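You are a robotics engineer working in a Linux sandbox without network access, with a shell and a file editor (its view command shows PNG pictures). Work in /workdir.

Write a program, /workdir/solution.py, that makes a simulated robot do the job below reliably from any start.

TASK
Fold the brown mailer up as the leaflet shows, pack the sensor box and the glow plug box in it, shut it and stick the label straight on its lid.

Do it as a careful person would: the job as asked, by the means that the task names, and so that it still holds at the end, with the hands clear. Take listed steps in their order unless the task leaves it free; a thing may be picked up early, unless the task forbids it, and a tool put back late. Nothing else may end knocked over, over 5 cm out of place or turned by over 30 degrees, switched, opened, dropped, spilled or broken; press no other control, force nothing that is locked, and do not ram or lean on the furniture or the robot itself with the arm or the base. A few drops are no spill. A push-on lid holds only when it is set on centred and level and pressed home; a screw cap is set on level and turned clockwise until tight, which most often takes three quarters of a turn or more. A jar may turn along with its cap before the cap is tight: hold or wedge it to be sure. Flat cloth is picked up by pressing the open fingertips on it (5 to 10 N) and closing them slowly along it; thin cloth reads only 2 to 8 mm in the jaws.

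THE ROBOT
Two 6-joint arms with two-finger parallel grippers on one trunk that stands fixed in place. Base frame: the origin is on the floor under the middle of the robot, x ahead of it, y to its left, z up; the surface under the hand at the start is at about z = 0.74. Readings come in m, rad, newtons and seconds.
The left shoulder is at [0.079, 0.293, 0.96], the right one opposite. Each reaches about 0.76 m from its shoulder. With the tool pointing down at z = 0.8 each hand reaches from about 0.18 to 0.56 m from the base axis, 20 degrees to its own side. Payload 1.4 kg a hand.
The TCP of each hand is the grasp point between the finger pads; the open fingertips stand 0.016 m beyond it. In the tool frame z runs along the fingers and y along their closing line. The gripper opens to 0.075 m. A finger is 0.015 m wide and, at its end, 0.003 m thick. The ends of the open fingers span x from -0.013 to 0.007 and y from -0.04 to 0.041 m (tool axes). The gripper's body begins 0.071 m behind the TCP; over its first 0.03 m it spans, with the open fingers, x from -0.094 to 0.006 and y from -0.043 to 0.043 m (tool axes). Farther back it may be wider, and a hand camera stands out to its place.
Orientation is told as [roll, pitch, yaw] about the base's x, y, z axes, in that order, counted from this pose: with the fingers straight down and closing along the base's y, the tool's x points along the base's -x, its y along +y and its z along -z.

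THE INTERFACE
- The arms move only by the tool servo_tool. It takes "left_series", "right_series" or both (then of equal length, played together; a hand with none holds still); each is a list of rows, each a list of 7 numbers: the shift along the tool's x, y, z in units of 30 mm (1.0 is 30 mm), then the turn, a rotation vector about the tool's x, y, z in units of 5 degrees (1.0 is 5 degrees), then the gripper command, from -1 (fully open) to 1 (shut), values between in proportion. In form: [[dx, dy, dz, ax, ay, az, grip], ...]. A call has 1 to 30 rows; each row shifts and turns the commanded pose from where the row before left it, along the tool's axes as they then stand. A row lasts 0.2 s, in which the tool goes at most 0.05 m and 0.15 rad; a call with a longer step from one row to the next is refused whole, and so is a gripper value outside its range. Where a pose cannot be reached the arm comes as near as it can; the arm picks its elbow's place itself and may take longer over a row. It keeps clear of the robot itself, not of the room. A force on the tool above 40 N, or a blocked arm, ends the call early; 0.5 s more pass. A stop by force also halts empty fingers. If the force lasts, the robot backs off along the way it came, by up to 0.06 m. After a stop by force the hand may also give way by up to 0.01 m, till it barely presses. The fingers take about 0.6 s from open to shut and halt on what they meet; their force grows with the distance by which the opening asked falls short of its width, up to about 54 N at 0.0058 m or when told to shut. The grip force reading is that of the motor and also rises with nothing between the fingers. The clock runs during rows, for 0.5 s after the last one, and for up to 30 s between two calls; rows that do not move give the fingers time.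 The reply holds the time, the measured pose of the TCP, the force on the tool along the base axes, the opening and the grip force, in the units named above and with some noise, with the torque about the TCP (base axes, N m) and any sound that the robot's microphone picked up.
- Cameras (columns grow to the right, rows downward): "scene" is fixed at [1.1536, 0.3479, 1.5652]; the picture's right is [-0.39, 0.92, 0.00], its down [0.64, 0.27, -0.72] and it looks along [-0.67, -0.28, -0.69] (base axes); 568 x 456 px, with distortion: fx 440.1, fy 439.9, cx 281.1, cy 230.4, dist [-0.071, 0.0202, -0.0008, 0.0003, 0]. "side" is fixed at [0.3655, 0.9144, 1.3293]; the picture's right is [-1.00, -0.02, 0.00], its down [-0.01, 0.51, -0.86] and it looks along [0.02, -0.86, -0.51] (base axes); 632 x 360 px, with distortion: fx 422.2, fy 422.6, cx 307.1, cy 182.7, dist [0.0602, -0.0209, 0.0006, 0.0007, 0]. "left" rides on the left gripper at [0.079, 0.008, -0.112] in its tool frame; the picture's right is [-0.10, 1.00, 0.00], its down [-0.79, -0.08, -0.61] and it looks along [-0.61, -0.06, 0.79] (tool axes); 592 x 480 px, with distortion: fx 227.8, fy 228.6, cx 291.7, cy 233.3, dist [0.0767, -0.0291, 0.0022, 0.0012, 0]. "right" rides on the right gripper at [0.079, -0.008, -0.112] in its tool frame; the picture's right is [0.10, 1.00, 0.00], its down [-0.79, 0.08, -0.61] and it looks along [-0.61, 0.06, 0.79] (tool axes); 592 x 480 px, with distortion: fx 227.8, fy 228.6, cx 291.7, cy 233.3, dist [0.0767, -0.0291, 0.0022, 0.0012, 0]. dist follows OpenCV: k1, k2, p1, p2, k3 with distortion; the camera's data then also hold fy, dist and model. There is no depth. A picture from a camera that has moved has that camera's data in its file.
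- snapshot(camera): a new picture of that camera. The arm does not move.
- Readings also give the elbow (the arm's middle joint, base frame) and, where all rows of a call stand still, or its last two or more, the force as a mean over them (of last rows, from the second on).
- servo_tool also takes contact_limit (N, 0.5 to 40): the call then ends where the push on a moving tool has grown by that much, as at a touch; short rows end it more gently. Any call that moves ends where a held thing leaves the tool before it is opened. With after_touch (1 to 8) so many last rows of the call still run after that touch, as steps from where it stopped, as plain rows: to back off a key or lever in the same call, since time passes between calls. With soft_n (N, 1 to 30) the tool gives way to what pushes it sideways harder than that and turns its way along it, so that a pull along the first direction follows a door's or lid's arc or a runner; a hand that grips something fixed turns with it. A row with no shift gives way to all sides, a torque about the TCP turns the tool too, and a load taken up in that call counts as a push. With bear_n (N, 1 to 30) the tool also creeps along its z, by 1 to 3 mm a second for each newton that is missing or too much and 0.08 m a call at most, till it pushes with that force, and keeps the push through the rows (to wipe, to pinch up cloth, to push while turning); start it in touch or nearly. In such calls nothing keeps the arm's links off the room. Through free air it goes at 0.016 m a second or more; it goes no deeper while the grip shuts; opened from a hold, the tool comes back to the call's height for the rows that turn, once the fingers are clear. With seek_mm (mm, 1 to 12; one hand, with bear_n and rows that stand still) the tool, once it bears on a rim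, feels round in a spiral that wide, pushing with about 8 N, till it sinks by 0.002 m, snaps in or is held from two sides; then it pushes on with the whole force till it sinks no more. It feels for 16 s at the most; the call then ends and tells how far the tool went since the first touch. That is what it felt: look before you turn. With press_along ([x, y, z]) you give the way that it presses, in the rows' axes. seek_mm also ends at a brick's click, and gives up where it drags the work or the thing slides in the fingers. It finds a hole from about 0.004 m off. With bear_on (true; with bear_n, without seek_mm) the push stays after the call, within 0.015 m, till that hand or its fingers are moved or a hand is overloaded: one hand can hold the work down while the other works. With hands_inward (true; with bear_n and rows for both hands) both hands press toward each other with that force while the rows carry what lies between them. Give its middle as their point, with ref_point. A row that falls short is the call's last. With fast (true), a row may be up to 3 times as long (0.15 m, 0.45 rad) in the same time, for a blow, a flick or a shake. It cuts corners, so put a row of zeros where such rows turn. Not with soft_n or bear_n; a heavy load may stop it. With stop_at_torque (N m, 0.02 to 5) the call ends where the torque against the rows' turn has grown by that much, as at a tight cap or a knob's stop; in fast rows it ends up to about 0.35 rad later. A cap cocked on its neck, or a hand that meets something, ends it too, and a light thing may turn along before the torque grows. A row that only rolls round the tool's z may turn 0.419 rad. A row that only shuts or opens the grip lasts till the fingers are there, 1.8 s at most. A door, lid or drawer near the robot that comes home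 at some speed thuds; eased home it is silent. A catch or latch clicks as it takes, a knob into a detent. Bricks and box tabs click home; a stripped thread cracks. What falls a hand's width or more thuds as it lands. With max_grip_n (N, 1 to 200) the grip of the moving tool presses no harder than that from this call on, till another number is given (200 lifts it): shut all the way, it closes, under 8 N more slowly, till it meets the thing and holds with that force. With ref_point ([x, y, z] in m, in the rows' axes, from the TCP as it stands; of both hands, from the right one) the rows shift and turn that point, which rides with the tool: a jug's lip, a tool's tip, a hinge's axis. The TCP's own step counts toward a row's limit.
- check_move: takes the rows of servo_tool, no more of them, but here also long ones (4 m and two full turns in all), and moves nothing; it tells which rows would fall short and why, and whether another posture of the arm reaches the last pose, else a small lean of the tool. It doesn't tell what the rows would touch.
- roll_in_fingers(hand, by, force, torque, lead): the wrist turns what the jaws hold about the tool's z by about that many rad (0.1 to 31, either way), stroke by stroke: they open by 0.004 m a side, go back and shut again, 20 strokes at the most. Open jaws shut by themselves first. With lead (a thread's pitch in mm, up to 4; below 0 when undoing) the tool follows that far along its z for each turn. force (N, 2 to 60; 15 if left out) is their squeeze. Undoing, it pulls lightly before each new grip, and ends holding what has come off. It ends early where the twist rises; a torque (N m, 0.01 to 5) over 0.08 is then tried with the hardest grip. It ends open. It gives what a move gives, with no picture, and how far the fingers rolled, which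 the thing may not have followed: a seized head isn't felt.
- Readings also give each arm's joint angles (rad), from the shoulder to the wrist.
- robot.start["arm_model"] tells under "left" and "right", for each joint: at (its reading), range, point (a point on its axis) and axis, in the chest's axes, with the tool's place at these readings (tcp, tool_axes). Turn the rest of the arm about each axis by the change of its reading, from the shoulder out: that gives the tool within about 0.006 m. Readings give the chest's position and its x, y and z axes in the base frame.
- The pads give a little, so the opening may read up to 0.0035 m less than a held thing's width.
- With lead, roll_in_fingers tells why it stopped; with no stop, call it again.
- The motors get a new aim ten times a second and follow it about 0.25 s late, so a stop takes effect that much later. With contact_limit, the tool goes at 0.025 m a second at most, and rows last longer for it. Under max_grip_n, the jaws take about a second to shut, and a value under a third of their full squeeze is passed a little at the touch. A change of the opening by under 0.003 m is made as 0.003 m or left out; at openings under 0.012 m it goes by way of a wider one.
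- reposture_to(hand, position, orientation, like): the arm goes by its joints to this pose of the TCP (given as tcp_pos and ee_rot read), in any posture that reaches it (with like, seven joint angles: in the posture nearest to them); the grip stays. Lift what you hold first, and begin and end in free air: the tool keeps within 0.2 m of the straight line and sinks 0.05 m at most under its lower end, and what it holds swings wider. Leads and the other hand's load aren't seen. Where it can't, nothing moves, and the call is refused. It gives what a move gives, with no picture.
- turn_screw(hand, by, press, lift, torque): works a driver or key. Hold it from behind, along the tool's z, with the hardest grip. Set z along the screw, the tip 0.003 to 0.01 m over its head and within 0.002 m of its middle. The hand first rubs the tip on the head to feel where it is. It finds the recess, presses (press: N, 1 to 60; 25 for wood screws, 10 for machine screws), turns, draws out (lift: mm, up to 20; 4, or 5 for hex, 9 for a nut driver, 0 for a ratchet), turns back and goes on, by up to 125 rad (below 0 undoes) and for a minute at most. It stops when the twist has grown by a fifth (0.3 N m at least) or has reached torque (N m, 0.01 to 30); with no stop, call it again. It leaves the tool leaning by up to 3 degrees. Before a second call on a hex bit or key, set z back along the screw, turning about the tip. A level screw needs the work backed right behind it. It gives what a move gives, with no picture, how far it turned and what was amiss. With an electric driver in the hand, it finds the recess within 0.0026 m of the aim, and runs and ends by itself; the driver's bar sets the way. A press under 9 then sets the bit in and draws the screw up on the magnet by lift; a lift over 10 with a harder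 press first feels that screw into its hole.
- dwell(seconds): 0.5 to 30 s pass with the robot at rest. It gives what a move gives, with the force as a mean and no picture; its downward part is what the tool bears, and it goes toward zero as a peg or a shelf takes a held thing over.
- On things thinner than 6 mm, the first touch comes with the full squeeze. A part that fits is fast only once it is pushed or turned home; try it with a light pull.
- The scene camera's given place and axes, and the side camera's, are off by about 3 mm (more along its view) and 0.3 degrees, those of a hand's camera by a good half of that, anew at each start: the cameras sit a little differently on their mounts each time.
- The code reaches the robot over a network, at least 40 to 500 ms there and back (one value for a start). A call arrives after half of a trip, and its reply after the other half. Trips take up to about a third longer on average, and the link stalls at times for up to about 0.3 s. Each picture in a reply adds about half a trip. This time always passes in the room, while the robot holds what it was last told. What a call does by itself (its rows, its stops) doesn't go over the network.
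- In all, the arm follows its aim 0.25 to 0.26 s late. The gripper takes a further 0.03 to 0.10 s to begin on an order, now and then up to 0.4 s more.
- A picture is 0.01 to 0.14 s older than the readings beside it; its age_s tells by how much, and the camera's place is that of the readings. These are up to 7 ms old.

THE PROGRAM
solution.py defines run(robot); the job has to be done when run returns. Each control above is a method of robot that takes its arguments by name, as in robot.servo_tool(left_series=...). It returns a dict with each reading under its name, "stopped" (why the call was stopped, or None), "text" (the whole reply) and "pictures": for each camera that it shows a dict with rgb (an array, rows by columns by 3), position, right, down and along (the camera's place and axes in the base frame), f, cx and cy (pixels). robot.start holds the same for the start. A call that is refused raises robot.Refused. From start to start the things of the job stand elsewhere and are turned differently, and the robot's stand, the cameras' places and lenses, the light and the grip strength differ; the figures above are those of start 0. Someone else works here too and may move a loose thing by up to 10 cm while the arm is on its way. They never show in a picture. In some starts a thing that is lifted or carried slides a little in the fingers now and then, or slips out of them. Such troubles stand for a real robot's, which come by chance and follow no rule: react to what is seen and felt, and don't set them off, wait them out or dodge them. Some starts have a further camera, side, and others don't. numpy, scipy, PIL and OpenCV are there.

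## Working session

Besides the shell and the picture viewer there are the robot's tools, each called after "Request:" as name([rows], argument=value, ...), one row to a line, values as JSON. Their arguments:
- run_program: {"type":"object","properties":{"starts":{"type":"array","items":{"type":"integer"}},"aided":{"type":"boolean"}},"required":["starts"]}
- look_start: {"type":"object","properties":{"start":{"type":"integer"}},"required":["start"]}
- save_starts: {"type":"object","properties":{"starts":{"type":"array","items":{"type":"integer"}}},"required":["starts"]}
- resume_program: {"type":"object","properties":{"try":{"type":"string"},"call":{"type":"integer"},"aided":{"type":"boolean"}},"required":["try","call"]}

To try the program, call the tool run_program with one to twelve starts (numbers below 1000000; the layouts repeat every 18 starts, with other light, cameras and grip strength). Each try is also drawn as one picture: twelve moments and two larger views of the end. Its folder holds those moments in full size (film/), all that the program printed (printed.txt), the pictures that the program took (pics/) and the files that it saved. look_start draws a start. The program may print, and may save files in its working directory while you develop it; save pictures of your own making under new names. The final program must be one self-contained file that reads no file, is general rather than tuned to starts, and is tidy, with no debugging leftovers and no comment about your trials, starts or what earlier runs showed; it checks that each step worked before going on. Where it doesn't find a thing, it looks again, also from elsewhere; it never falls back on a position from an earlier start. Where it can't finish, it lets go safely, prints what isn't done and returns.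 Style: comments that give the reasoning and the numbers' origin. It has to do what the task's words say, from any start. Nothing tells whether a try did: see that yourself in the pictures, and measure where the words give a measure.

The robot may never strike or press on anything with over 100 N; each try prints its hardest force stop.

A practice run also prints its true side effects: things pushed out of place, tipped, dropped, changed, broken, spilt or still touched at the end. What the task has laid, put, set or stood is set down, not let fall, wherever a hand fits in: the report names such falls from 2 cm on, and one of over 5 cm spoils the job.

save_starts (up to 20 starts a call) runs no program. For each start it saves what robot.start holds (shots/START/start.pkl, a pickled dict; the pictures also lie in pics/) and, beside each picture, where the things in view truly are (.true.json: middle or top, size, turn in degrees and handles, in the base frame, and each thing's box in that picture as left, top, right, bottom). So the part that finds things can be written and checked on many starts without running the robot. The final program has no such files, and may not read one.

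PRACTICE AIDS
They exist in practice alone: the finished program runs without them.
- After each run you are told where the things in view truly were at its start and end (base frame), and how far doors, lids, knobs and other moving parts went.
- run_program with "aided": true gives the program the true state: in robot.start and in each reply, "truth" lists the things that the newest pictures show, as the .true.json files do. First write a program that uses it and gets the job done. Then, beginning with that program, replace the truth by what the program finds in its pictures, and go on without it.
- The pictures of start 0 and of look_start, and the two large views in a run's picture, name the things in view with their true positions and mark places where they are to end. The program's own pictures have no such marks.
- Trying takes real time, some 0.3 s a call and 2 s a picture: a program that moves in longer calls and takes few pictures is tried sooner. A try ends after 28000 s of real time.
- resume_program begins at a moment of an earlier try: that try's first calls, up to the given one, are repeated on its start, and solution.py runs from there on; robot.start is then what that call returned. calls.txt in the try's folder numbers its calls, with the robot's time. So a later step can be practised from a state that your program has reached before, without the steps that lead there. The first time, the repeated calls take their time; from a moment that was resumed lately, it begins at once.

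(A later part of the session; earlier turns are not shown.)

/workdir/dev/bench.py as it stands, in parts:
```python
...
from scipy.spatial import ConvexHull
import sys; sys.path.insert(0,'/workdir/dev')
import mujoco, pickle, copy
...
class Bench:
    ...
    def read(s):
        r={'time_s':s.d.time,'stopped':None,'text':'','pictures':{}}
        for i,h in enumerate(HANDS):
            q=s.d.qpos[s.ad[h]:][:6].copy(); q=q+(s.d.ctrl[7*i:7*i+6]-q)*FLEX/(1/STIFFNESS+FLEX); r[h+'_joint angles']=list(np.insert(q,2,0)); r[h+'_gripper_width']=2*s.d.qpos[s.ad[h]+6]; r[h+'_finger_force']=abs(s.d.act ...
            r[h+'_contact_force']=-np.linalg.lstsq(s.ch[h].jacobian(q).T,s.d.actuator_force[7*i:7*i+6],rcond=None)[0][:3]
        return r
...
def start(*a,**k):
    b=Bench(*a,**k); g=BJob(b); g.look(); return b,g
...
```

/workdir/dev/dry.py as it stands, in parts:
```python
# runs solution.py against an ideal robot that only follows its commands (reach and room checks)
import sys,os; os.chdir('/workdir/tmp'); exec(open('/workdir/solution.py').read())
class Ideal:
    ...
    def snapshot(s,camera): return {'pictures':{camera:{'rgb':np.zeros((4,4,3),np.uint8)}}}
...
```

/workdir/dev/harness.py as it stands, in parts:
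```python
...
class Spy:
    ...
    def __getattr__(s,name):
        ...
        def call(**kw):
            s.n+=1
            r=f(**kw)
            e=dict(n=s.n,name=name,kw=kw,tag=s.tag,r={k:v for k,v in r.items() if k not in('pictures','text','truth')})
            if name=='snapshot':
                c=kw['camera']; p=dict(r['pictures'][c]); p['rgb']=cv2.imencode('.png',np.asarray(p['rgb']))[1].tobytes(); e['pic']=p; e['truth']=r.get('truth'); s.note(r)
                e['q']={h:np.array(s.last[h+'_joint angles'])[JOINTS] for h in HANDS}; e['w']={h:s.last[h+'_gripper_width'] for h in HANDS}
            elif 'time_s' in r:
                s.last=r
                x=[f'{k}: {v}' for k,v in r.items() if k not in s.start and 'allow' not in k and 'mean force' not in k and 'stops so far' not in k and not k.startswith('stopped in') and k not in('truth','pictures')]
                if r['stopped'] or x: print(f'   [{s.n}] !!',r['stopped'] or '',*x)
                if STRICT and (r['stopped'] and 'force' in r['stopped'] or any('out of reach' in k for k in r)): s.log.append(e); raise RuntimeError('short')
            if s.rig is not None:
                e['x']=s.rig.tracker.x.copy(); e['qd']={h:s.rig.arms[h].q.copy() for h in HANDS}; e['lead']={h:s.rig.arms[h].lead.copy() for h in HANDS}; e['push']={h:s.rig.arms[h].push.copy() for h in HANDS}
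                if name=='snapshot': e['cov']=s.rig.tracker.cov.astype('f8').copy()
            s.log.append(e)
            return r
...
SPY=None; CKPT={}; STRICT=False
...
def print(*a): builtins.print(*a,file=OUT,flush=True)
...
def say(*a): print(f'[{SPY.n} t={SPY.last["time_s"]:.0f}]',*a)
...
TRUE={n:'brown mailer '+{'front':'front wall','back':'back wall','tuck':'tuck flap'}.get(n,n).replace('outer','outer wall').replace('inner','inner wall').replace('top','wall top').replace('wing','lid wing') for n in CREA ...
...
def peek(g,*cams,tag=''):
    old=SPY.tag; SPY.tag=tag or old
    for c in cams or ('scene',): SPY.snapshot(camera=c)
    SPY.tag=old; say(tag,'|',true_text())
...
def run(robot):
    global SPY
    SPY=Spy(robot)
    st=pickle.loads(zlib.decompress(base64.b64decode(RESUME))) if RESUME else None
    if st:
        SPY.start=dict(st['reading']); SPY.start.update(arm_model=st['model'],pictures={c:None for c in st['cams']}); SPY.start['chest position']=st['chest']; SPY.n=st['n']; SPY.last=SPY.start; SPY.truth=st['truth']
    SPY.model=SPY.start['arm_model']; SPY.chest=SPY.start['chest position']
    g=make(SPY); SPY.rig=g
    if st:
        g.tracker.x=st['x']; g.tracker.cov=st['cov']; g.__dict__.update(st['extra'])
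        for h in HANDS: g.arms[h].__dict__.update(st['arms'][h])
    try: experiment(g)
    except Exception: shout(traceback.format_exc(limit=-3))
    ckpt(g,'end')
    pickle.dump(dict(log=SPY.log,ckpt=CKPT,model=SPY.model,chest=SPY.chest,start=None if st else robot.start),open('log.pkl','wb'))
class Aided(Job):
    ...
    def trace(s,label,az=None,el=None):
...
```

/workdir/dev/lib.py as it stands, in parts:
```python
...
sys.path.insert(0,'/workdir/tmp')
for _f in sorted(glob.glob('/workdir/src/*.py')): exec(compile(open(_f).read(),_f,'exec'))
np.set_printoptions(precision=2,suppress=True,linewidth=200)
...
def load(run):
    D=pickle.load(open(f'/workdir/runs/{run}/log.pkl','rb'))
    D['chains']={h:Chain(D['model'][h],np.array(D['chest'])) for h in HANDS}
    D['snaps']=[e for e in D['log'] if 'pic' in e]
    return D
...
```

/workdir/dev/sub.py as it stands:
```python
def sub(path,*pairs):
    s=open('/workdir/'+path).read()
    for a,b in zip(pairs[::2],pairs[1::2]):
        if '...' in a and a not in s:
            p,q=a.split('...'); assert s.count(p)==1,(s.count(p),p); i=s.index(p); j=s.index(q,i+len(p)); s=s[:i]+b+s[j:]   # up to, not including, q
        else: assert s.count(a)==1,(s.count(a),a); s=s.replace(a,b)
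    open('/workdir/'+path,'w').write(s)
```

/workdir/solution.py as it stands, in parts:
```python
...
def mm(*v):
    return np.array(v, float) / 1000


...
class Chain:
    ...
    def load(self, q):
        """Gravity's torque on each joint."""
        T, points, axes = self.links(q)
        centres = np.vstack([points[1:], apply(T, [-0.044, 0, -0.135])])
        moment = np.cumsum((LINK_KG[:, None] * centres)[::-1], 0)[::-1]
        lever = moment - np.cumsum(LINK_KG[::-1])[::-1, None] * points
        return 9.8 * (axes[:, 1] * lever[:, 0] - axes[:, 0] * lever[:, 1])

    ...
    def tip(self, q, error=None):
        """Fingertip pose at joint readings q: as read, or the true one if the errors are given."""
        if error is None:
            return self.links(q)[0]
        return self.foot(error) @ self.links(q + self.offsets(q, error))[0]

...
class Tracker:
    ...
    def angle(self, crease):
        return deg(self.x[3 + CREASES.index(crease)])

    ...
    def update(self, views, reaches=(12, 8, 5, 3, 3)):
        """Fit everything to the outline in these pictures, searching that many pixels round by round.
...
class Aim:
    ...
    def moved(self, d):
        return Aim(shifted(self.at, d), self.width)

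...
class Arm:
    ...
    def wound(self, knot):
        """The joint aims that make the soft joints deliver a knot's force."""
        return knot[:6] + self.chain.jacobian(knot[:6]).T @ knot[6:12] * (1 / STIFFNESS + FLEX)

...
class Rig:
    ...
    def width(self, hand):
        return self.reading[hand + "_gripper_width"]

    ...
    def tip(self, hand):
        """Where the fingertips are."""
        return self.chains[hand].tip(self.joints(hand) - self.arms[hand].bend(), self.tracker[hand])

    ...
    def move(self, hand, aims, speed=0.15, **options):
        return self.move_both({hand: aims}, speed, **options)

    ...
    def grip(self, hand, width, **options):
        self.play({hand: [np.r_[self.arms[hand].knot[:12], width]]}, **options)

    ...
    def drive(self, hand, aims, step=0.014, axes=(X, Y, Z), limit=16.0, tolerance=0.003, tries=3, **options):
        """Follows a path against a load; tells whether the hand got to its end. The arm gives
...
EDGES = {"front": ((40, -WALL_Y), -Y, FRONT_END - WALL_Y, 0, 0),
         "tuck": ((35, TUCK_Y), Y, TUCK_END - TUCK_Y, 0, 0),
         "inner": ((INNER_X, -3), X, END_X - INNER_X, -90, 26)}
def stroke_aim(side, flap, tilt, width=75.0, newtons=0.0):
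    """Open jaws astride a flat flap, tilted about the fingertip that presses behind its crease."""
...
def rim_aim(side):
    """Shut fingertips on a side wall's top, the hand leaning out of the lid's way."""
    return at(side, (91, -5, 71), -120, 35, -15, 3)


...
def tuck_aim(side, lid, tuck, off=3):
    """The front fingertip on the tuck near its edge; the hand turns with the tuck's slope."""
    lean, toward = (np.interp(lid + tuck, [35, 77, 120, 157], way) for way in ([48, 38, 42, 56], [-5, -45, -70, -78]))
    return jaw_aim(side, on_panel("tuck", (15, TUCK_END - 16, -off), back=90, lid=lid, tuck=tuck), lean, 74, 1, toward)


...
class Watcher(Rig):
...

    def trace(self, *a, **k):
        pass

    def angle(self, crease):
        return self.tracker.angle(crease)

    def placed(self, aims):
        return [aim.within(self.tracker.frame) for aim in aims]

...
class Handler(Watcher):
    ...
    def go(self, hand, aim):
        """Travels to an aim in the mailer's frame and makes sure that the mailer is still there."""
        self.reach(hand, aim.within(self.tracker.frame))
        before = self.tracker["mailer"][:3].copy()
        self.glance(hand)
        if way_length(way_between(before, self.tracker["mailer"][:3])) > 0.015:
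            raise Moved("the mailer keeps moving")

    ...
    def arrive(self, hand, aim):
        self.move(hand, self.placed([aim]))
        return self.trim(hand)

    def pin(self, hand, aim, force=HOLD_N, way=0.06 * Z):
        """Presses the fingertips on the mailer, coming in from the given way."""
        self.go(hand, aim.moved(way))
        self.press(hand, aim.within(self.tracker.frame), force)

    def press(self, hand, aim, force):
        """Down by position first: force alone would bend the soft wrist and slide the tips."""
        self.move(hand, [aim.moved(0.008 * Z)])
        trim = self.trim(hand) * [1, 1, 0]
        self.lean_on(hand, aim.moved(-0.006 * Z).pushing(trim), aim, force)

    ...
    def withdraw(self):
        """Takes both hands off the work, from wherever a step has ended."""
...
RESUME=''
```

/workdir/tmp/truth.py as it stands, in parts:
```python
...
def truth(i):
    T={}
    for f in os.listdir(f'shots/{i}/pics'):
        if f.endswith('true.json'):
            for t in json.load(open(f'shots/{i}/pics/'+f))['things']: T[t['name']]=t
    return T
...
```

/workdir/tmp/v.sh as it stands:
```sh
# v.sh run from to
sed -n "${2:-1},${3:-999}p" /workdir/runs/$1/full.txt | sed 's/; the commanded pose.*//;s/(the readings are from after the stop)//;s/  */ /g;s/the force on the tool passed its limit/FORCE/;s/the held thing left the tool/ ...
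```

```bash
cd /workdir && cat > dev/build.py <<'E'
import sys,glob,pickle,base64,zlib,re
# build.py exp.py [run ckpt]...   |  build.py final
src=''.join(open(f).read() for f in sorted(glob.glob('/workdir/src/*.py')))
if sys.argv[1]!='final':
    res=''; sts=[]
    for run,ck in zip(sys.argv[2::2],sys.argv[3::2]):
        sts.append(pickle.load(open(f'/workdir/runs/{run}/log.pkl','rb'))['ckpt'][ck]); print('resume',run,'call',sts[-1]['n'])
    if sts: res=base64.b64encode(zlib.compress(pickle.dumps(sts))).decode()
    src+=open('/workdir/dev/harness.py').read()+open(sys.argv[1]).read()+f'\nRESUME={res!r}\n'
else:
    src=re.sub(r' *self\.trace\(.*\n','',src).replace('    def trace(self, *a, **k):\n        pass\n\n','')
compile(src,'solution.py','exec')
open('/workdir/solution.py','w').write(src)
E
cat > tmp/e.py <<'E'
import sys; sys.path.insert(0,'/workdir/dev')
from sub import sub
sub('dev/harness.py',"st=pickle.loads(zlib.decompress(base64.b64decode(RESUME))) if RESUME else None","st=min(pickle.loads(zlib.decompress(base64.b64decode(RESUME))),key=lambda s:abs(s['reading']['time_s']-robot.start['time_s'])+100*np.abs(np.subtract(s['reading']['left_tcp_pos'],robot.start['left_tcp_pos'])).sum()) if RESUME else None")
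E
python3 tmp/e.py; cat > dev/x13.py <<'E'
def lid_test(g):
    g.pin("left", rim_aim("left"), 20, mm(-25, 0, 35))
    lid,tuck=g.angle('lid'),g.angle('tuck'); first=tuck_aim(lid,tuck,18,off=16)
    g.go('right',first.moved(0.03*Z)); g.arrive('right',first)
    for a in range(0,48,4):
        g.drive('right',g.placed([tuck_aim(a,tuck+a/6,18)]),limit=10,tries=1); g.trace(f'a={a}',0)
        if a in(16,20,24): peek(g,'left')
def stroke_test(g):
    E0=dict(EDGES); hand='left'
    for rep in range(3):
        for lean in (0,26,-20):
            for mid in (0,1):
                for flap in ('front','tuck'):
                    EDGES[flap]=E0[flap][:4]+(lean,); length=EDGES[flap][2]
                    try:
                        g.go(hand,stroke_aim(hand,flap,-2).moved(0.03*Z))
                        g.press(hand,g.placed([stroke_aim(hand,flap,-2-4*mid)])[0],18)
                        g.grip(hand,(length-0.5)/1000,max_grip_n=200); w0=g.width(hand)*1000; f0=g.reading['left_finger_force']
                        g.move(hand,g.placed([stroke_aim(hand,flap,a,length-4,19) for a in (4,8)]),0.06,max_grip_n=9)
                        SPY.snapshot(camera='scene'); a=SPY.truth[TRUE[flap]]['now']
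                        say(flap,lean,mid,'w %.1f f %.0f -> w %.1f f %.0f'%(w0,f0,g.width(hand)*1000,g.reading['left_finger_force']),'angle',a)
                        g.move(hand,g.placed([stroke_aim(hand,flap,4,75,10)]),max_grip_n=200)
                        g.move(hand,g.placed([stroke_aim(hand,flap,0).moved(z*Z) for z in (0.008,0.025)]),0.1)
                    except Failed as e: say(flap,lean,mid,e); g.withdraw()
def experiment(g): (lid_test if SPY.n>500 else stroke_test)(g)
E
python3 dev/build.py dev/x13.py 054_start0 804 054_start7 116
```

```text
Traceback (most recent call last):
  File "/workdir/dev/build.py", line 7, in <module>
    sts.append(pickle.load(open(f'/workdir/runs/{run}/log.pkl','rb'))['ckpt'][ck]); print('resume',run,'call',sts[-1]['n'])
               ~~~~~~~~~~~~~~~~~~~~~~~~~~~~~~~~~~~~~~~~~~~~~~~~~~~~~~~~~~~~~~^^^^
KeyError: '804'
```

```bash
cd /workdir && sed -i 's/^def lid_test(g):/def lid_test(g):\n    g.settle(g.stages()[9][3].needs); g.unclamp()/' dev/x13.py && python3 dev/build.py dev/x13.py 054_start0 781 054_start7 116
```

```text
resume 054_start0 call 781
Traceback (most recent call last):
  File "/workdir/dev/build.py", line 7, in <module>
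    sts.append(pickle.load(open(f'/workdir/runs/{run}/log.pkl','rb'))['ckpt'][ck]); print('resume',run,'call',sts[-1]['n'])
               ~~~~~~~~~~~~~~~~~~~~~~~~~~~~~~~~~~~~~~~~~~~~~~~~~~~~~~~~~~~~~~^^^^
KeyError: '116'
```

Request:
resume_program(try="054_start0", call=781, aided=true)

```text
start 0: the program ran to its end; ended at 1085 s after 0 calls; force stops 0; side effects: po mailer front is still touched; picture: runs/055_start0/film.png
truly, at the start (base frame, m): brown mailer middle [0.543, -0.049, 0.741], turned 40.0 degrees; sensor box middle [0.585, 0.277, 0.75], turned 66.0 degrees; brown mailer inside top [0.541, -0.046, 0.743], turned 40.0 degrees; glow plug box middle [0.366, 0.363, 0.749], turned -57.0 degrees; label middle [0.501, -0.43, 0.815], turned -101.0 degrees; brown mailer left inner wall middle [0.39, -0.177, 0.741], turned to 0.0 degrees (shut 90.0, open 0.0); brown mailer tuck flap middle [0.38, 0.147, 0.741], turned to -0.0 degrees (shut 90.0, open 0.0); brown mailer left wall top middle [0.417, -0.154, 0.741], turned to 0.0 degrees (shut 90.0, open 0.0); brown mailer left outer wall middle [0.446, -0.13, 0.741], turned to -0.0 degrees (shut 90.0, open 0.0); brown mailer lid middle [0.432, 0.084, 0.741], turned to -0.0 degrees (shut 90.0, open 0.0); brown mailer left front ear middle [0.511, -0.188, 0.741], turned to -0.0 degrees (shut 90.0, open 0.0); brown mailer left back ear middle [0.401, -0.056, 0.741], turned to 0.0 degrees (shut 90.0, open 0.0); brown mailer right lid wing middle [0.515, 0.152, 0.741], turned to 0.0 degrees (shut 90.0, open 0.0); brown mailer left lid wing middle [0.35, 0.016, 0.741], turned to 0.0 degrees (shut 90.0, open 0.0); brown mailer back wall middle [0.487, 0.018, 0.741], turned to -0.0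 degrees (shut 90.0, open 0.0); brown mailer front wall middle [0.599, -0.116, 0.741], turned to 0.0 degrees (shut 90.0, open 0.0)
truly, at the end (base frame, m): brown mailer middle [0.393, 0.123, 0.742], turned -84.0 degrees; sensor box middle [0.415, 0.135, 0.754], turned -84.0 degrees; brown mailer inside top [0.397, 0.123, 0.744], turned -84.0 degrees; glow plug box middle [0.356, 0.131, 0.753], turned -85.0 degrees; label middle [0.501, -0.43, 0.815], turned -101.0 degrees; brown mailer right front ear middle [0.371, 0.03, 0.774], turned to 89.5 degrees (shut 90.0, open 0.0); brown mailer front wall middle [0.339, 0.118, 0.775], turned to 88.9 degrees (shut 90.0, open 0.0); brown mailer left lid wing middle [0.415, 0.205, 0.863], turned to 95.9 degrees (shut 90.0, open 0.0); brown mailer right wall top middle [0.401, 0.033, 0.809], turned to 86.3 degrees (shut 90.0, open 0.0); brown mailer right inner wall middle [0.401, 0.037, 0.777], turned to 93.1 degrees (shut 90.0, open 0.0); brown mailer right outer wall middle [0.402, 0.03, 0.776], turned to 89.6 degrees (shut 90.0, open 0.0); brown mailer left wall top middle [0.384, 0.213, 0.81], turned to 80.1 degrees (shut 90.0, open 0.0); brown mailer right back ear middle [0.432, 0.036, 0.774], turned to 89.5 degrees (shut 90.0, open 0.0); brown mailer left back ear middle [0.414, 0.215, 0.774], turned to 89.5 degrees (shut 90.0, open 0.0); brown mailer right lid wing middle [0.43, 0.047, 0.863], turned to 96.3 degrees (shut 90.0, open 0.0); brown mailer left outer wall middle [0.384, 0.216, 0.776], turned to 89.7 degrees (shut 90.0, open 0.0)
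truly, parts that move: brown mailer left inner wall turns from 90 (shut) to 0 (open) degrees: 0 at the start, 0 to 102.2 on the way, 99.2 at the end; brown mailer tuck flap turns from 90 (shut) to 0 (open) degrees: -0 at the start, -0 to 101.3 on the way, 46.1 at the end; brown mailer left wall top turns from 90 (shut) to 0 (open) degrees: 0 at the start, -0.3 to 86.5 on the way, 80.1 at the end; brown mailer left outer wall turns from 90 (shut) to 0 (open) degrees: -0 at the start, -0.1 to 90.4 on the way, 89.7 at the end; brown mailer lid turns from 90 (shut) to 0 (open) degrees: -0 at the start, -14.7 to 18.1 on the way, -3 at the end; brown mailer left front ear turns from 90 (shut) to 0 (open) degrees: -0 at the start, -27.9 to 143.6 on the way, 89.5 at the end; brown mailer left back ear turns from 90 (shut) to 0 (open) degrees: 0 at the start, -16.5 to 142.8 on the way, 89.5 at the end; brown mailer right lid wing turns from 90 (shut) to 0 (open) degrees: 0 at the start, -6.2 to 161.7 on the way, 96.3 at the end
Traceback (most recent call last):
  File "solution.py", line 1949, in run
    try: experiment(g)
         ~~~~~~~~~~^^^
  File "solution.py", line 2006, in experiment
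    if not RESUME: calibrate(g)
                   ~~~~~~~~~^^^
  File "solution.py", line 1994, in calibrate
    v=g.view('scene',S['scene']); pl,sc=find_blank([v],tr); tr.expect_place(pl,0.01,0.05); tr.update([v])
                     ~^^^^^^^^^
KeyError: 'scene'
```

Request:
resume_program(try="054_start7", call=116, aided=true)

```text
start 7: the program ran to its end; ended at 142 s after 0 calls; force stops 0; side effects: none; picture: runs/056_start7/film.png
truly, at the start (base frame, m): brown mailer middle [0.376, 0.196, 0.741], turned -132.0 degrees; sensor box middle [0.447, 0.45, 0.75], turned -117.0 degrees; brown mailer inside top [0.379, 0.193, 0.743], turned -132.0 degrees; glow plug box middle [0.27, 0.425, 0.749], turned -67.0 degrees; label middle [0.455, -0.189, 0.815], turned -115.0 degrees; brown mailer right inner wall middle [0.243, 0.046, 0.741], turned to 0.0 degrees (shut 90.0, open 0.0); brown mailer right wall top middle [0.267, 0.073, 0.741], turned to 0.0 degrees (shut 90.0, open 0.0); brown mailer right outer wall middle [0.292, 0.101, 0.741], turned to -0.0 degrees (shut 90.0, open 0.0); brown mailer right back ear middle [0.365, 0.053, 0.741], turned to 0.0 degrees (shut 90.0, open 0.0); brown mailer left front ear middle [0.388, 0.338, 0.741], turned to -0.0 degrees (shut 90.0, open 0.0); brown mailer front wall middle [0.311, 0.254, 0.741], turned to 0.0 degrees (shut 90.0, open 0.0); brown mailer right front ear middle [0.236, 0.168, 0.741], turned to -0.0 degrees (shut 90.0, open 0.0); brown mailer right lid wing middle [0.434, 0.0, 0.741], turned to 0.0 degrees (shut 90.0, open 0.0); brown mailer left outer wall middle [0.461, 0.29, 0.741], turned to -0.0 degrees (shut 90.0, open 0.0); brown mailer back wall middle [0.442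, 0.137, 0.741], turned to -0.0 degrees (shut 90.0, open 0.0); brown mailer left wall top middle [0.485, 0.318, 0.741], turned to 0.0 degrees (shut 90.0, open 0.0)
truly, at the end (base frame, m): brown mailer middle [0.387, 0.103, 0.742], turned -41.0 degrees; sensor box middle [0.396, 0.495, 0.75], turned -90.0 degrees; brown mailer inside top [0.39, 0.106, 0.743], turned -41.0 degrees; glow plug box middle [0.322, 0.511, 0.749], turned -90.0 degrees; label middle [0.455, -0.189, 0.815], turned -115.0 degrees; brown mailer left lid wing middle [0.421, 0.303, 0.742], turned to 0.2 degrees (shut 90.0, open 0.0); brown mailer right outer wall middle [0.483, 0.019, 0.742], turned to 0.0 degrees (shut 90.0, open 0.0); brown mailer tuck flap middle [0.555, 0.295, 0.742], turned to 0.1 degrees (shut 90.0, open 0.0); brown mailer right front ear middle [0.416, -0.037, 0.742], turned to 0.0 degrees (shut 90.0, open 0.0); brown mailer lid middle [0.501, 0.233, 0.742], turned to -0.0 degrees (shut 90.0, open 0.0); brown mailer front wall middle [0.33, 0.037, 0.742], turned to 0.1 degrees (shut 90.0, open 0.0); brown mailer right wall top middle [0.511, -0.005, 0.742], turned to 0.3 degrees (shut 90.0, open 0.0); brown mailer right back ear middle [0.53, 0.093, 0.742], turned to 0.1 degrees (shut 90.0, open 0.0); brown mailer back wall middle [0.445, 0.169, 0.742], turned to 0.0 degrees (shut 90.0, open 0.0); brown mailer right inner wall middle [0.538, -0.029, 0.742], turned to 0.0 degrees (shut 90.0, open 0.0); brown mailer left back ear middle [0.358, 0.242, 0.742], turned to 0.1 degrees (shut 90.0, open 0.0)
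truly, parts that move: brown mailer right inner wall turns from 90 (shut) to 0 (open) degrees: 0 at the start, 0 to 0 on the way, 0 at the end; brown mailer right wall top turns from 90 (shut) to 0 (open) degrees: 0 at the start, 0 to 0.3 on the way, 0.3 at the end; brown mailer right outer wall turns from 90 (shut) to 0 (open) degrees: -0 at the start, -0 to -0 on the way, 0 at the end; brown mailer right back ear turns from 90 (shut) to 0 (open) degrees: 0 at the start, 0 to 0.1 on the way, 0.1 at the end; brown mailer left front ear turns from 90 (shut) to 0 (open) degrees: -0 at the start, -0 to -0 on the way, 0 at the end; brown mailer front wall turns from 90 (shut) to 0 (open) degrees: 0 at the start, 0 to 0.1 on the way, 0.1 at the end; brown mailer right front ear turns from 90 (shut) to 0 (open) degrees: -0 at the start, -0 to -0 on the way, 0 at the end; brown mailer right lid wing turns from 90 (shut) to 0 (open) degrees: 0 at the start, 0 to 0 on the way, 0 at the end
Traceback (most recent call last):
  File "solution.py", line 1949, in run
    try: experiment(g)
         ~~~~~~~~~~^^^
  File "solution.py", line 2006, in experiment
    if not RESUME: calibrate(g)
                   ~~~~~~~~~^^^
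  File "solution.py", line 1994, in calibrate
    v=g.view('scene',S['scene']); pl,sc=find_blank([v],tr); tr.expect_place(pl,0.01,0.05); tr.update([v])
                     ~^^^^^^^^^
KeyError: 'scene'
```

```bash
cd /workdir; ls -ld --time-style=full-iso runs/05[56]*/* | cut -c30-120 | grep "full\|film.png"; for r in runs/055* runs/056*; do sh tmp/v.sh $(basename $r) 1 99 150 | sed 's/l off[^r]*r off/off/'; done
```

```text
568 1970-01-01 00:00:00.000000000 +0000 runs/055_start0/film.png
461 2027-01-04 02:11:04.852696741 +0000 runs/055_start0/full.txt
116 1970-01-01 00:00:00.000000000 +0000 runs/056_start7/film.png
460 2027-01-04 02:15:37.876706720 +0000 runs/056_start7/full.txt
Traceback (most recent call last):
 File "solution.py", line 1949, in run
 try: experiment(g)
 ~~~~~~~~~~^^^
 File "solution.py", line 2006, in experiment
 if not RESUME: calibrate(g)
 ~~~~~~~~~^^^
 File "solution.py", line 1994, in calibrate
 v=g.view('scene',S['scene']); pl,sc=find_blank([v],tr); tr.expect_place(pl,0.01,0.05); tr.update([v])
 ~^^^^^^^^^
KeyError: 'scene'

== ckpt end call 0 t=1084
Traceback (most recent call last):
 File "solution.py", line 1949, in run
 try: experiment(g)
 ~~~~~~~~~~^^^
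 File "solution.py", line 2006, in experiment
 if not RESUME: calibrate(g)
 ~~~~~~~~~^^^
 File "solution.py", line 1994, in calibrate
 v=g.view('scene',S['scene']); pl,sc=find_blank([v],tr); tr.expect_place(pl,0.01,0.05); tr.update([v])
 ~^^^^^^^^^
KeyError: 'scene'

== ckpt end call 0 t=142
```

```bash
cd /workdir && cat > dev/build.py <<'E'
import sys,glob,pickle,base64,zlib,re,os
# build.py exp.py [run call]...   |  build.py final
src=''.join(open(f).read() for f in sorted(glob.glob('/workdir/src/*.py')))
def state(run,ck):
    D=pickle.load(open(f'/workdir/runs/{run}/log.pkl','rb'))
    if ck in D['ckpt']: return D['ckpt'][ck]
    G={}; exec(src,G); np=G['np']; n=int(ck); st=max((s for s in D['ckpt'].values() if s['n']<=n),key=lambda s:s['n'])
    for e in D['log']:
        if not st['n']<e['n']<=n: continue
        if e['name']=='snapshot': st['cov']=e['cov']; st['truth'].update({t['name']:t for t in e['truth'] or []})
        elif 'time_s' in e['r']: st['reading']=e['r']
        st['x']=e['x']
        for h,a in st['arms'].items():
            if h+'_series' in e['kw']: a['width']=(1-e['kw'][h+'_series'][-1][6])/2*0.075
            arm=G['Arm'](G['Chain'](D['model'][h],np.array(D['chest'])),e['qd'][h]); arm.push=e['push'][h]
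            a.update(q=e['qd'][h],lead=e['lead'][h],push=e['push'][h],aim=arm.chain.tip(arm.wound(arm.knot)+e['lead'][h]))
    st['n']=n; return st
if sys.argv[1]!='final':
    open('/workdir/solution.py','w').write('def run(robot): print("BUILD FAILED")\n')
    sts=[state(*p) for p in zip(sys.argv[2::2],sys.argv[3::2])]; print('resume',[s['n'] for s in sts])
    res=base64.b64encode(zlib.compress(pickle.dumps(sts))).decode() if sts else ''
    src+=open('/workdir/dev/harness.py').read()+open(sys.argv[1]).read()+f'\nRESUME={res!r}\n'
else:
    src=re.sub(r' *self\.trace\(.*\n','',src).replace('    def trace(self, *a, **k):\n        pass\n\n','')
compile(src,'solution.py','exec')
open('/workdir/solution.py','w').write(src)
E
python3 dev/build.py dev/x13.py 054_start0 781 054_start7 116; grep -c "def lid_test" solution.py; sed -n 1,3p dev/x13.py
```

```text
resume [781, 116]
1
def lid_test(g):
    g.settle(g.stages()[9][3].needs); g.unclamp()
    g.pin("left", rim_aim("left"), 20, mm(-25, 0, 35))
```

Request:
resume_program(try="054_start0", call=781, aided=true)

```text
start 0: the program ran to its end; ended at 1155 s after 69 calls; force stops 0; side effects: po mailer flap is still touched; po mailer left roll is still touched; picture: runs/057_start0/film.png
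truly, at the start (base frame, m): brown mailer middle [0.543, -0.049, 0.741], turned 40.0 degrees; sensor box middle [0.585, 0.277, 0.75], turned 66.0 degrees; brown mailer inside top [0.541, -0.046, 0.743], turned 40.0 degrees; glow plug box middle [0.366, 0.363, 0.749], turned -57.0 degrees; label middle [0.501, -0.43, 0.815], turned -101.0 degrees; brown mailer left inner wall middle [0.39, -0.177, 0.741], turned to 0.0 degrees (shut 90.0, open 0.0); brown mailer tuck flap middle [0.38, 0.147, 0.741], turned to -0.0 degrees (shut 90.0, open 0.0); brown mailer left wall top middle [0.417, -0.154, 0.741], turned to 0.0 degrees (shut 90.0, open 0.0); brown mailer left outer wall middle [0.446, -0.13, 0.741], turned to -0.0 degrees (shut 90.0, open 0.0); brown mailer lid middle [0.432, 0.084, 0.741], turned to -0.0 degrees (shut 90.0, open 0.0); brown mailer left front ear middle [0.511, -0.188, 0.741], turned to -0.0 degrees (shut 90.0, open 0.0); brown mailer left back ear middle [0.401, -0.056, 0.741], turned to 0.0 degrees (shut 90.0, open 0.0); brown mailer right lid wing middle [0.515, 0.152, 0.741], turned to 0.0 degrees (shut 90.0, open 0.0); brown mailer left lid wing middle [0.35, 0.016, 0.741], turned to 0.0 degrees (shut 90.0, open 0.0); brown mailer back wall middle [0.487, 0.018, 0.741], turned to -0.0 degrees (shut 90.0, open 0.0); brown mailer front wall middle [0.599, -0.116, 0.741], turned to 0.0 degrees (shut 90.0, open 0.0)
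truly, at the end (base frame, m): brown mailer middle [0.361, 0.058, 0.741], turned -100.0 degrees; sensor box middle [0.384, 0.064, 0.753], turned -100.0 degrees; brown mailer inside top [0.365, 0.058, 0.743], turned -100.0 degrees; glow plug box middle [0.327, 0.077, 0.752], turned -101.0 degrees; label middle [0.501, -0.43, 0.815], turned -101.0 degrees; brown mailer left wall top middle [0.377, 0.147, 0.809], turned to 80.1 degrees (shut 90.0, open 0.0); brown mailer left lid wing middle [0.375, 0.137, 0.831], turned to 95.8 degrees (shut 90.0, open 0.0); brown mailer left inner wall middle [0.376, 0.144, 0.777], turned to 99.2 degrees (shut 90.0, open 0.0); brown mailer left outer wall middle [0.377, 0.15, 0.775], turned to 89.7 degrees (shut 90.0, open 0.0); brown mailer tuck flap middle [0.316, 0.067, 0.878], turned to 65.6 degrees (shut 90.0, open 0.0); brown mailer left front ear middle [0.347, 0.153, 0.774], turned to 89.5 degrees (shut 90.0, open 0.0); brown mailer lid middle [0.378, 0.055, 0.848], turned to 40.5 degrees (shut 90.0, open 0.0); brown mailer right lid wing middle [0.346, -0.019, 0.831], turned to 96.2 degrees (shut 90.0, open 0.0); brown mailer front wall middle [0.308, 0.068, 0.775], turned to 89.8 degrees (shut 90.0, open 0.0); brown mailer back wall middle [0.413, 0.049, 0.775], turned to 91.1 degrees (shut 90.0, open 0.0); brown mailer right wall top middle [0.345, -0.03, 0.809], turned to 86.3 degrees (shut 90.0, open 0.0)
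truly, parts that move: brown mailer left inner wall turns from 90 (shut) to 0 (open) degrees: 0 at the start, 0 to 99.2 on the way, 99.2 at the end; brown mailer tuck flap turns from 90 (shut) to 0 (open) degrees: -0 at the start, -0 to 65.6 on the way, 65.6 at the end; brown mailer left wall top turns from 90 (shut) to 0 (open) degrees: 0 at the start, 0 to 80.1 on the way, 80.1 at the end; brown mailer left outer wall turns from 90 (shut) to 0 (open) degrees: -0 at the start, -0 to 89.7 on the way, 89.7 at the end; brown mailer lid turns from 90 (shut) to 0 (open) degrees: -0 at the start, -2 to 40.5 on the way, 40.5 at the end; brown mailer left front ear turns from 90 (shut) to 0 (open) degrees: -0 at the start, -0 to 89.5 on the way, 89.5 at the end; brown mailer left back ear turns from 90 (shut) to 0 (open) degrees: 0 at the start, 0 to 89.5 on the way, 89.5 at the end; brown mailer right lid wing turns from 90 (shut) to 0 (open) degrees: 0 at the start, 0 to 96.3 on the way, 96.2 at the end
```

```bash
cd /workdir; r=$(ls runs | tail -1); echo $r; sh tmp/v.sh $r 1 99 220 | sed 's/l off[^r]*r off/off/;s/ w[0-9./]* / /' | cut -c1-130
```

```text
057_start0
 to [362.5 60. ] -100 room 1.30
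[806 t=1113] look 0.66 (361,59,-100) front=90 back=90 lid=-2 tuck=46 LFE=90 LBE=90 LW=96 LO=90 LT=80 LI=99 RFE=90 RBE=90 RW=96 RO=
[821 t=1133] a=0 off[1. 2.2 3.2] F[0.8 -0.1 0.9] | 
[824 t=1136] a=4 off[-1.5 0.8 2.5] F[-0.1 -0.4 -0.4] | lid=3 tuck=47
[827 t=1138] a=8 off[-1.7 0.2 1.7] F[0.1 -0.5 -0.9] | back=91 lid=6 tuck=51
[829 t=1140] a=12 off[-1. 0.4 2.4] F[0.3 -0.5 -1.1] | lid=9 tuck=54
[831 t=1141] a=16 off[-0.7 0.4 1.8] F[0.2 -0.4 -1.5] | lid=12 tuck=57
[832 t=1141] | 
[835 t=1144] a=20 off[-0.1 0.7 0.4] F[-0.2 -0.5 -2.3] | lid=16 tuck=61
[836 t=1144] | 
[838 t=1146] a=24 off[-0.4 0.4 0.4] F[-0.2 -0.6 -2.3] | lid=20 tuck=62
[839 t=1146] | 
[841 t=1148] a=28 off[-0. -0.6 -0.4] F[-0.1 -0.7 -2.4] | lid=24
[843 t=1149] a=32 off[-0.7 -1.2 -0.3] F[-0.1 -0.6 -2.3] | lid=28
[845 t=1150] a=36 off[-0.2 -0.5 0.7] F[-0. -0.4 -2.3] | lid=32
[847 t=1152] a=40 off[0.1 -0.8 0.7] F[-0.1 -0.2 -2.6] | lid=35 tuck=63
[850 t=1154] a=44 off[-0.1 -1.7 -3.3] F[-0. 0. -2.2] | lid=40 tuck=66
== ckpt end call 850 t=1154
```

Request:
resume_program(try="054_start7", call=116, aided=true)

```text
start 7: the program ran to its end; ended at 427 s after 259 calls; force stops 0; side effects: none; picture: runs/058_start7/film.png
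truly, at the start (base frame, m): brown mailer middle [0.376, 0.196, 0.741], turned -132.0 degrees; sensor box middle [0.447, 0.45, 0.75], turned -117.0 degrees; brown mailer inside top [0.379, 0.193, 0.743], turned -132.0 degrees; glow plug box middle [0.27, 0.425, 0.749], turned -67.0 degrees; label middle [0.455, -0.189, 0.815], turned -115.0 degrees; brown mailer right inner wall middle [0.243, 0.046, 0.741], turned to 0.0 degrees (shut 90.0, open 0.0); brown mailer right wall top middle [0.267, 0.073, 0.741], turned to 0.0 degrees (shut 90.0, open 0.0); brown mailer right outer wall middle [0.292, 0.101, 0.741], turned to -0.0 degrees (shut 90.0, open 0.0); brown mailer right back ear middle [0.365, 0.053, 0.741], turned to 0.0 degrees (shut 90.0, open 0.0); brown mailer left front ear middle [0.388, 0.338, 0.741], turned to -0.0 degrees (shut 90.0, open 0.0); brown mailer front wall middle [0.311, 0.254, 0.741], turned to 0.0 degrees (shut 90.0, open 0.0); brown mailer right front ear middle [0.236, 0.168, 0.741], turned to -0.0 degrees (shut 90.0, open 0.0); brown mailer right lid wing middle [0.434, 0.0, 0.741], turned to 0.0 degrees (shut 90.0, open 0.0); brown mailer left outer wall middle [0.461, 0.29, 0.741], turned to -0.0 degrees (shut 90.0, open 0.0); brown mailer back wall middle [0.442, 0.137, 0.741], turned to -0.0 degrees (shut 90.0, open 0.0); brown mailer left wall top middle [0.485, 0.318, 0.741], turned to 0.0 degrees (shut 90.0, open 0.0)
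truly, at the end (base frame, m): brown mailer middle [0.371, 0.077, 0.742], turned -38.0 degrees; sensor box middle [0.396, 0.495, 0.75], turned -90.0 degrees; brown mailer inside top [0.374, 0.08, 0.743], turned -38.0 degrees; glow plug box middle [0.322, 0.511, 0.749], turned -90.0 degrees; label middle [0.455, -0.189, 0.815], turned -115.0 degrees; brown mailer front wall middle [0.317, 0.008, 0.742], turned to 0.0 degrees (shut 90.0, open 0.0); brown mailer left front ear middle [0.229, 0.08, 0.742], turned to 0.1 degrees (shut 90.0, open 0.0); brown mailer left outer wall middle [0.271, 0.155, 0.742], turned to 0.1 degrees (shut 90.0, open 0.0); brown mailer right front ear middle [0.408, -0.061, 0.742], turned to 0.1 degrees (shut 90.0, open 0.0); brown mailer left wall top middle [0.243, 0.178, 0.742], turned to 0.0 degrees (shut 90.0, open 0.0); brown mailer back wall middle [0.426, 0.146, 0.742], turned to 0.0 degrees (shut 90.0, open 0.0); brown mailer right outer wall middle [0.471, -0.002, 0.742], turned to 0.2 degrees (shut 90.0, open 0.0); brown mailer left inner wall middle [0.214, 0.201, 0.742], turned to -0.0 degrees (shut 90.0, open 0.0); brown mailer left back ear middle [0.335, 0.215, 0.742], turned to 0.1 degrees (shut 90.0, open 0.0); brown mailer right wall top middle [0.5, -0.024, 0.742], turned to 0.1 degrees (shut 90.0, open 0.0); brown mailer right back ear middle [0.514, 0.074, 0.742], turned to 0.1 degrees (shut 90.0, open 0.0)
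truly, parts that move: brown mailer right inner wall turns from 90 (shut) to 0 (open) degrees: 0 at the start, 0 to 0 on the way, 0 at the end; brown mailer right wall top turns from 90 (shut) to 0 (open) degrees: 0 at the start, 0 to 0.3 on the way, 0.1 at the end; brown mailer right outer wall turns from 90 (shut) to 0 (open) degrees: -0 at the start, -0 to 0.3 on the way, 0.2 at the end; brown mailer right back ear turns from 90 (shut) to 0 (open) degrees: 0 at the start, 0 to 0.1 on the way, 0.1 at the end; brown mailer left front ear turns from 90 (shut) to 0 (open) degrees: -0 at the start, -0 to 0.1 on the way, 0.1 at the end; brown mailer front wall turns from 90 (shut) to 0 (open) degrees: 0 at the start, -0.3 to 11.5 on the way, 0 at the end; brown mailer right front ear turns from 90 (shut) to 0 (open) degrees: -0 at the start, -0 to 0.1 on the way, 0.1 at the end; brown mailer right lid wing turns from 90 (shut) to 0 (open) degrees: 0 at the start, 0 to 0.1 on the way, 0.1 at the end
```

```bash
cd /workdir; r=$(ls runs | tail -1); echo $r; sh tmp/v.sh $r 1 99 120 | sed 's/^\[[0-9]* t=[0-9]*\] //' | sort -s -k1,3
```

```text
058_start7
 [117] !! text: time_s: 145.8
 [118] !! text: time_s: 146.8
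 [119] !! text: time_s: 149.4
 [121] !! text: time_s: 152.2
 [123] !! text: time_s: 153.3
chest axes: [[1.0, 0.0, 0.0], [0.0, 1.0, 0.0], [0.0, 0.0, 1.0]]
chest axes: [[1.0, 0.0, 0.0], [0.0, 1.0, 0.0], [0.0, 0.0, 1.0]]
chest axes: [[1.0, 0.0, 0.0], [0.0, 1.0, 0.0], [0.0, 0.0, 1.0]]
chest axes: [[1.0, 0.0, 0.0], [0.0, 1.0, 0.0], [0.0, 0.0, 1.0]]
chest position: [-0.0002, 0.0, 0.96]
chest position: [-0.0002, 0.0, 0.96]
chest position: [-0.0002, 0.0, 0.96]
chest position: [-0.0002, 0.0, 0.96]
front 0 0 the mailer keeps moving
left joints allow a turn about the tool's z of: [2.443, -1.745]
left joints allow a turn about the tool's z of: [1.222, -2.793]
left joints allow a turn about the tool's z of: [1.222, -2.793]
left_contact_force: [-0.1, 1.5, -0.4]
left_contact_force: [-1.0, 0.0, -0.9]
left_contact_force: [-1.4, 2.0, 1.0]
left_contact_force: [-7.7, 0.0, -0.1]
left_contact_force: [3.6, -0.1, 0.8]
left_ee_rot: [0.005, -0.035, -0.744]
left_ee_rot: [0.005, -0.037, -0.742]
left_ee_rot: [0.019, -0.049, -0.555]
left_ee_rot: [0.429, -0.236, -0.773]
left_ee_rot: [0.429, -0.236, -0.773]
left_elbow: [0.186, 0.1681, 1.1681]
left_elbow: [0.2028, 0.2882, 1.194]
left_elbow: [0.2028, 0.2882, 1.194]
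left_elbow: [0.312, 0.296, 1.087]
left_elbow: [0.3149, 0.2961, 1.0791]
left_finger_force: 0.0
left_finger_force: 0.0
left_finger_force: 0.0
left_finger_force: 0.1
left_finger_force: 0.1
left_ft_torque: [-0.01, -0.04, -0.03]
left_ft_torque: [0.0, -0.01, 0.02]
left_ft_torque: [0.0, -0.05, 0.03]
left_ft_torque: [0.01, 0.05, 0.03]
left_ft_torque: [0.06, 0.0, 0.05]
left_gripper_width: 0.0044
left_gripper_width: 0.0044
left_gripper_width: 0.075
left_gripper_width: 0.075
left_gripper_width: 0.075
left_joint angles: [0.016, 1.07, 0.0, 0.977, 1.063, 1.55, -0.724]
left_joint angles: [0.016, 1.101, 0.0, 1.012, 0.998, 1.552, -0.728]
left_joint angles: [0.084, 0.485, 0.0, 1.991, 0.213, 1.759, -0.681]
left_joint angles: [0.084, 0.485, 0.0, 1.991, 0.213, 1.759, -0.681]
left_joint angles: [0.808, 0.665, 0.0, 1.73, 0.703, 1.6, 0.253]
left_tcp_pos: [0.305, 0.0347, 0.7865]
left_tcp_pos: [0.4755, 0.3232, 0.814]
left_tcp_pos: [0.4755, 0.3234, 0.814]
left_tcp_pos: [0.5309, 0.319, 0.7628]
left_tcp_pos: [0.5316, 0.3181, 0.7859]
right joints allow a turn about the tool's z of: [2.269, -1.92]
right joints allow a turn about the tool's z of: [2.269, -1.92]
right_contact_force: [-1.0, 1.6, 0.0]
right_contact_force: [-1.2, 0.6, -0.9]
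right_contact_force: [-1.3, 0.4, -1.2]
right_contact_force: [-2.7, 1.1, -1.3]
right_contact_force: [2.5, 0.6, 0.7]
right_ee_rot: [-0.001, 0.089, 0.024]
right_ee_rot: [-0.001, 0.089, 0.024]
right_ee_rot: [-0.001, 0.089, 0.024]
right_ee_rot: [-0.001, 0.089, 0.024]
right_ee_rot: [-0.018, 0.077, 0.019]
right_elbow: [0.1082, -0.3039, 1.2228]
right_elbow: [0.114, -0.305, 1.222]
right_elbow: [0.114, -0.305, 1.222]
right_elbow: [0.114, -0.305, 1.222]
right_elbow: [0.114, -0.305, 1.222]
right_finger_force: 0.0
right_finger_force: 0.0
right_finger_force: 0.0
right_finger_force: 0.0
right_finger_force: 0.1
right_ft_torque: [-0.01, 0.0, -0.02]
right_ft_torque: [-0.01, 0.01, -0.02]
right_ft_torque: [-0.04, 0.05, -0.04]
right_ft_torque: [-0.05, 0.04, -0.03]
right_ft_torque: [0.03, 0.0, -0.03]
right_gripper_width: 0.004
right_gripper_width: 0.004
right_gripper_width: 0.004
right_gripper_width: 0.004
right_gripper_width: 0.004
right_joint angles: [-0.08, 0.105, 0.0, 1.761, 1.349, 1.597, -0.099]
right_joint angles: [-0.096, 0.127, 0.0, 1.758, 1.344, 1.583, -0.12]
right_joint angles: [-0.096, 0.127, 0.0, 1.758, 1.344, 1.583, -0.12]
right_joint angles: [-0.096, 0.129, 0.0, 1.758, 1.344, 1.583, -0.12]
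right_joint angles: [-0.096, 0.127, 0.0, 1.758, 1.344, 1.583, -0.12]
right_tcp_pos: [0.2967, -0.3275, 0.9725]
right_tcp_pos: [0.2987, -0.3304, 0.9674]
right_tcp_pos: [0.2987, -0.3304, 0.9674]
right_tcp_pos: [0.2987, -0.3304, 0.9674]
right_tcp_pos: [0.2987, -0.3304, 0.9674]
```

```bash
cd /workdir && sed -i "s/and k not in('truth','pictures')\]/and k not in('truth','pictures','text')]/" dev/harness.py; grep "^\[[0-9]* t=" runs/058_start7/full.txt | sed 's/^\[[0-9]* t=[0-9]*\] //' | sort -s -k1,3 | awk '{k=$1" "$2" "$3; $1=$2=$3=""; if(k!=p) printf "\n%s:",k; printf "%s |",$0; p=k}' | sed 's/  */ /g;s/ w / /g;s/angle/=>/g' | cut -c1-200
```

```text
front -20 0: 66.1 f 1 -> 63.2 f 14 => 10.3 | 66.1 f 1 -> 63.4 f 14 => 10.4 | 66.6 f 4 -> 63.4 f 12 => 11.0 |
front -20 1: 65.3 f 0 -> 63.6 f 7 => 10.4 | 65.9 f 0 -> 64.9 f 11 => 10.4 | 65.9 f 0 -> 62.6 f 0 => 0.0 |
front 0 0: the mailer keeps moving | 67.0 f 8 -> 66.6 f 6 => 10.7 | 67.2 f 7 -> 62.4 f 0 => 0.0 |
front 0 1: 65.9 f 0 -> 65.1 f 10 => 11.5 | 65.7 f 0 -> 62.4 f 0 => 0.0 | 65.9 f 0 -> 62.4 f 0 => 0.0 |
front 26 0: the arm would touch the robot | the arm would touch the robot | the left hand finds no free way |
front 26 1: the arm would touch the robot | the left hand finds no free way | the left hand finds no free way |
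tuck -20 0: the left hand cannot reach where it has to go | the left hand cannot reach where it has to go | the left hand cannot reach where it has to go |
tuck -20 1: the left hand cannot reach where it has to go | the left hand cannot reach where it has to go | the left hand cannot reach where it has to go |
tuck 0 0: 62.6 f 9 -> 62.2 f 7 => 12.4 | 61.3 f 8 -> 61.1 f 6 => 12.3 | 61.9 f 9 -> 61.5 f 6 => 11.8 |
tuck 0 1: 60.3 f 0 -> 56.7 f 0 => 0.1 | 60.5 f 0 -> 56.9 f 0 => 0.1 | 60.5 f 0 -> 56.7 f 0 => 0.1 |
tuck 26 0: 61.9 f 8 -> 61.7 f 7 => 11.6 | 61.3 f 8 -> 61.1 f 6 => 11.2 | 61.5 f 8 -> 61.1 f 7 => 12.0 |
tuck 26 1: 60.5 f 0 -> 56.7 f 0 => 0.0 | 60.5 f 0 -> 56.9 f 0 => 0.1 | 60.1 f 0 -> 56.5 f 0 => 0.0 |
```

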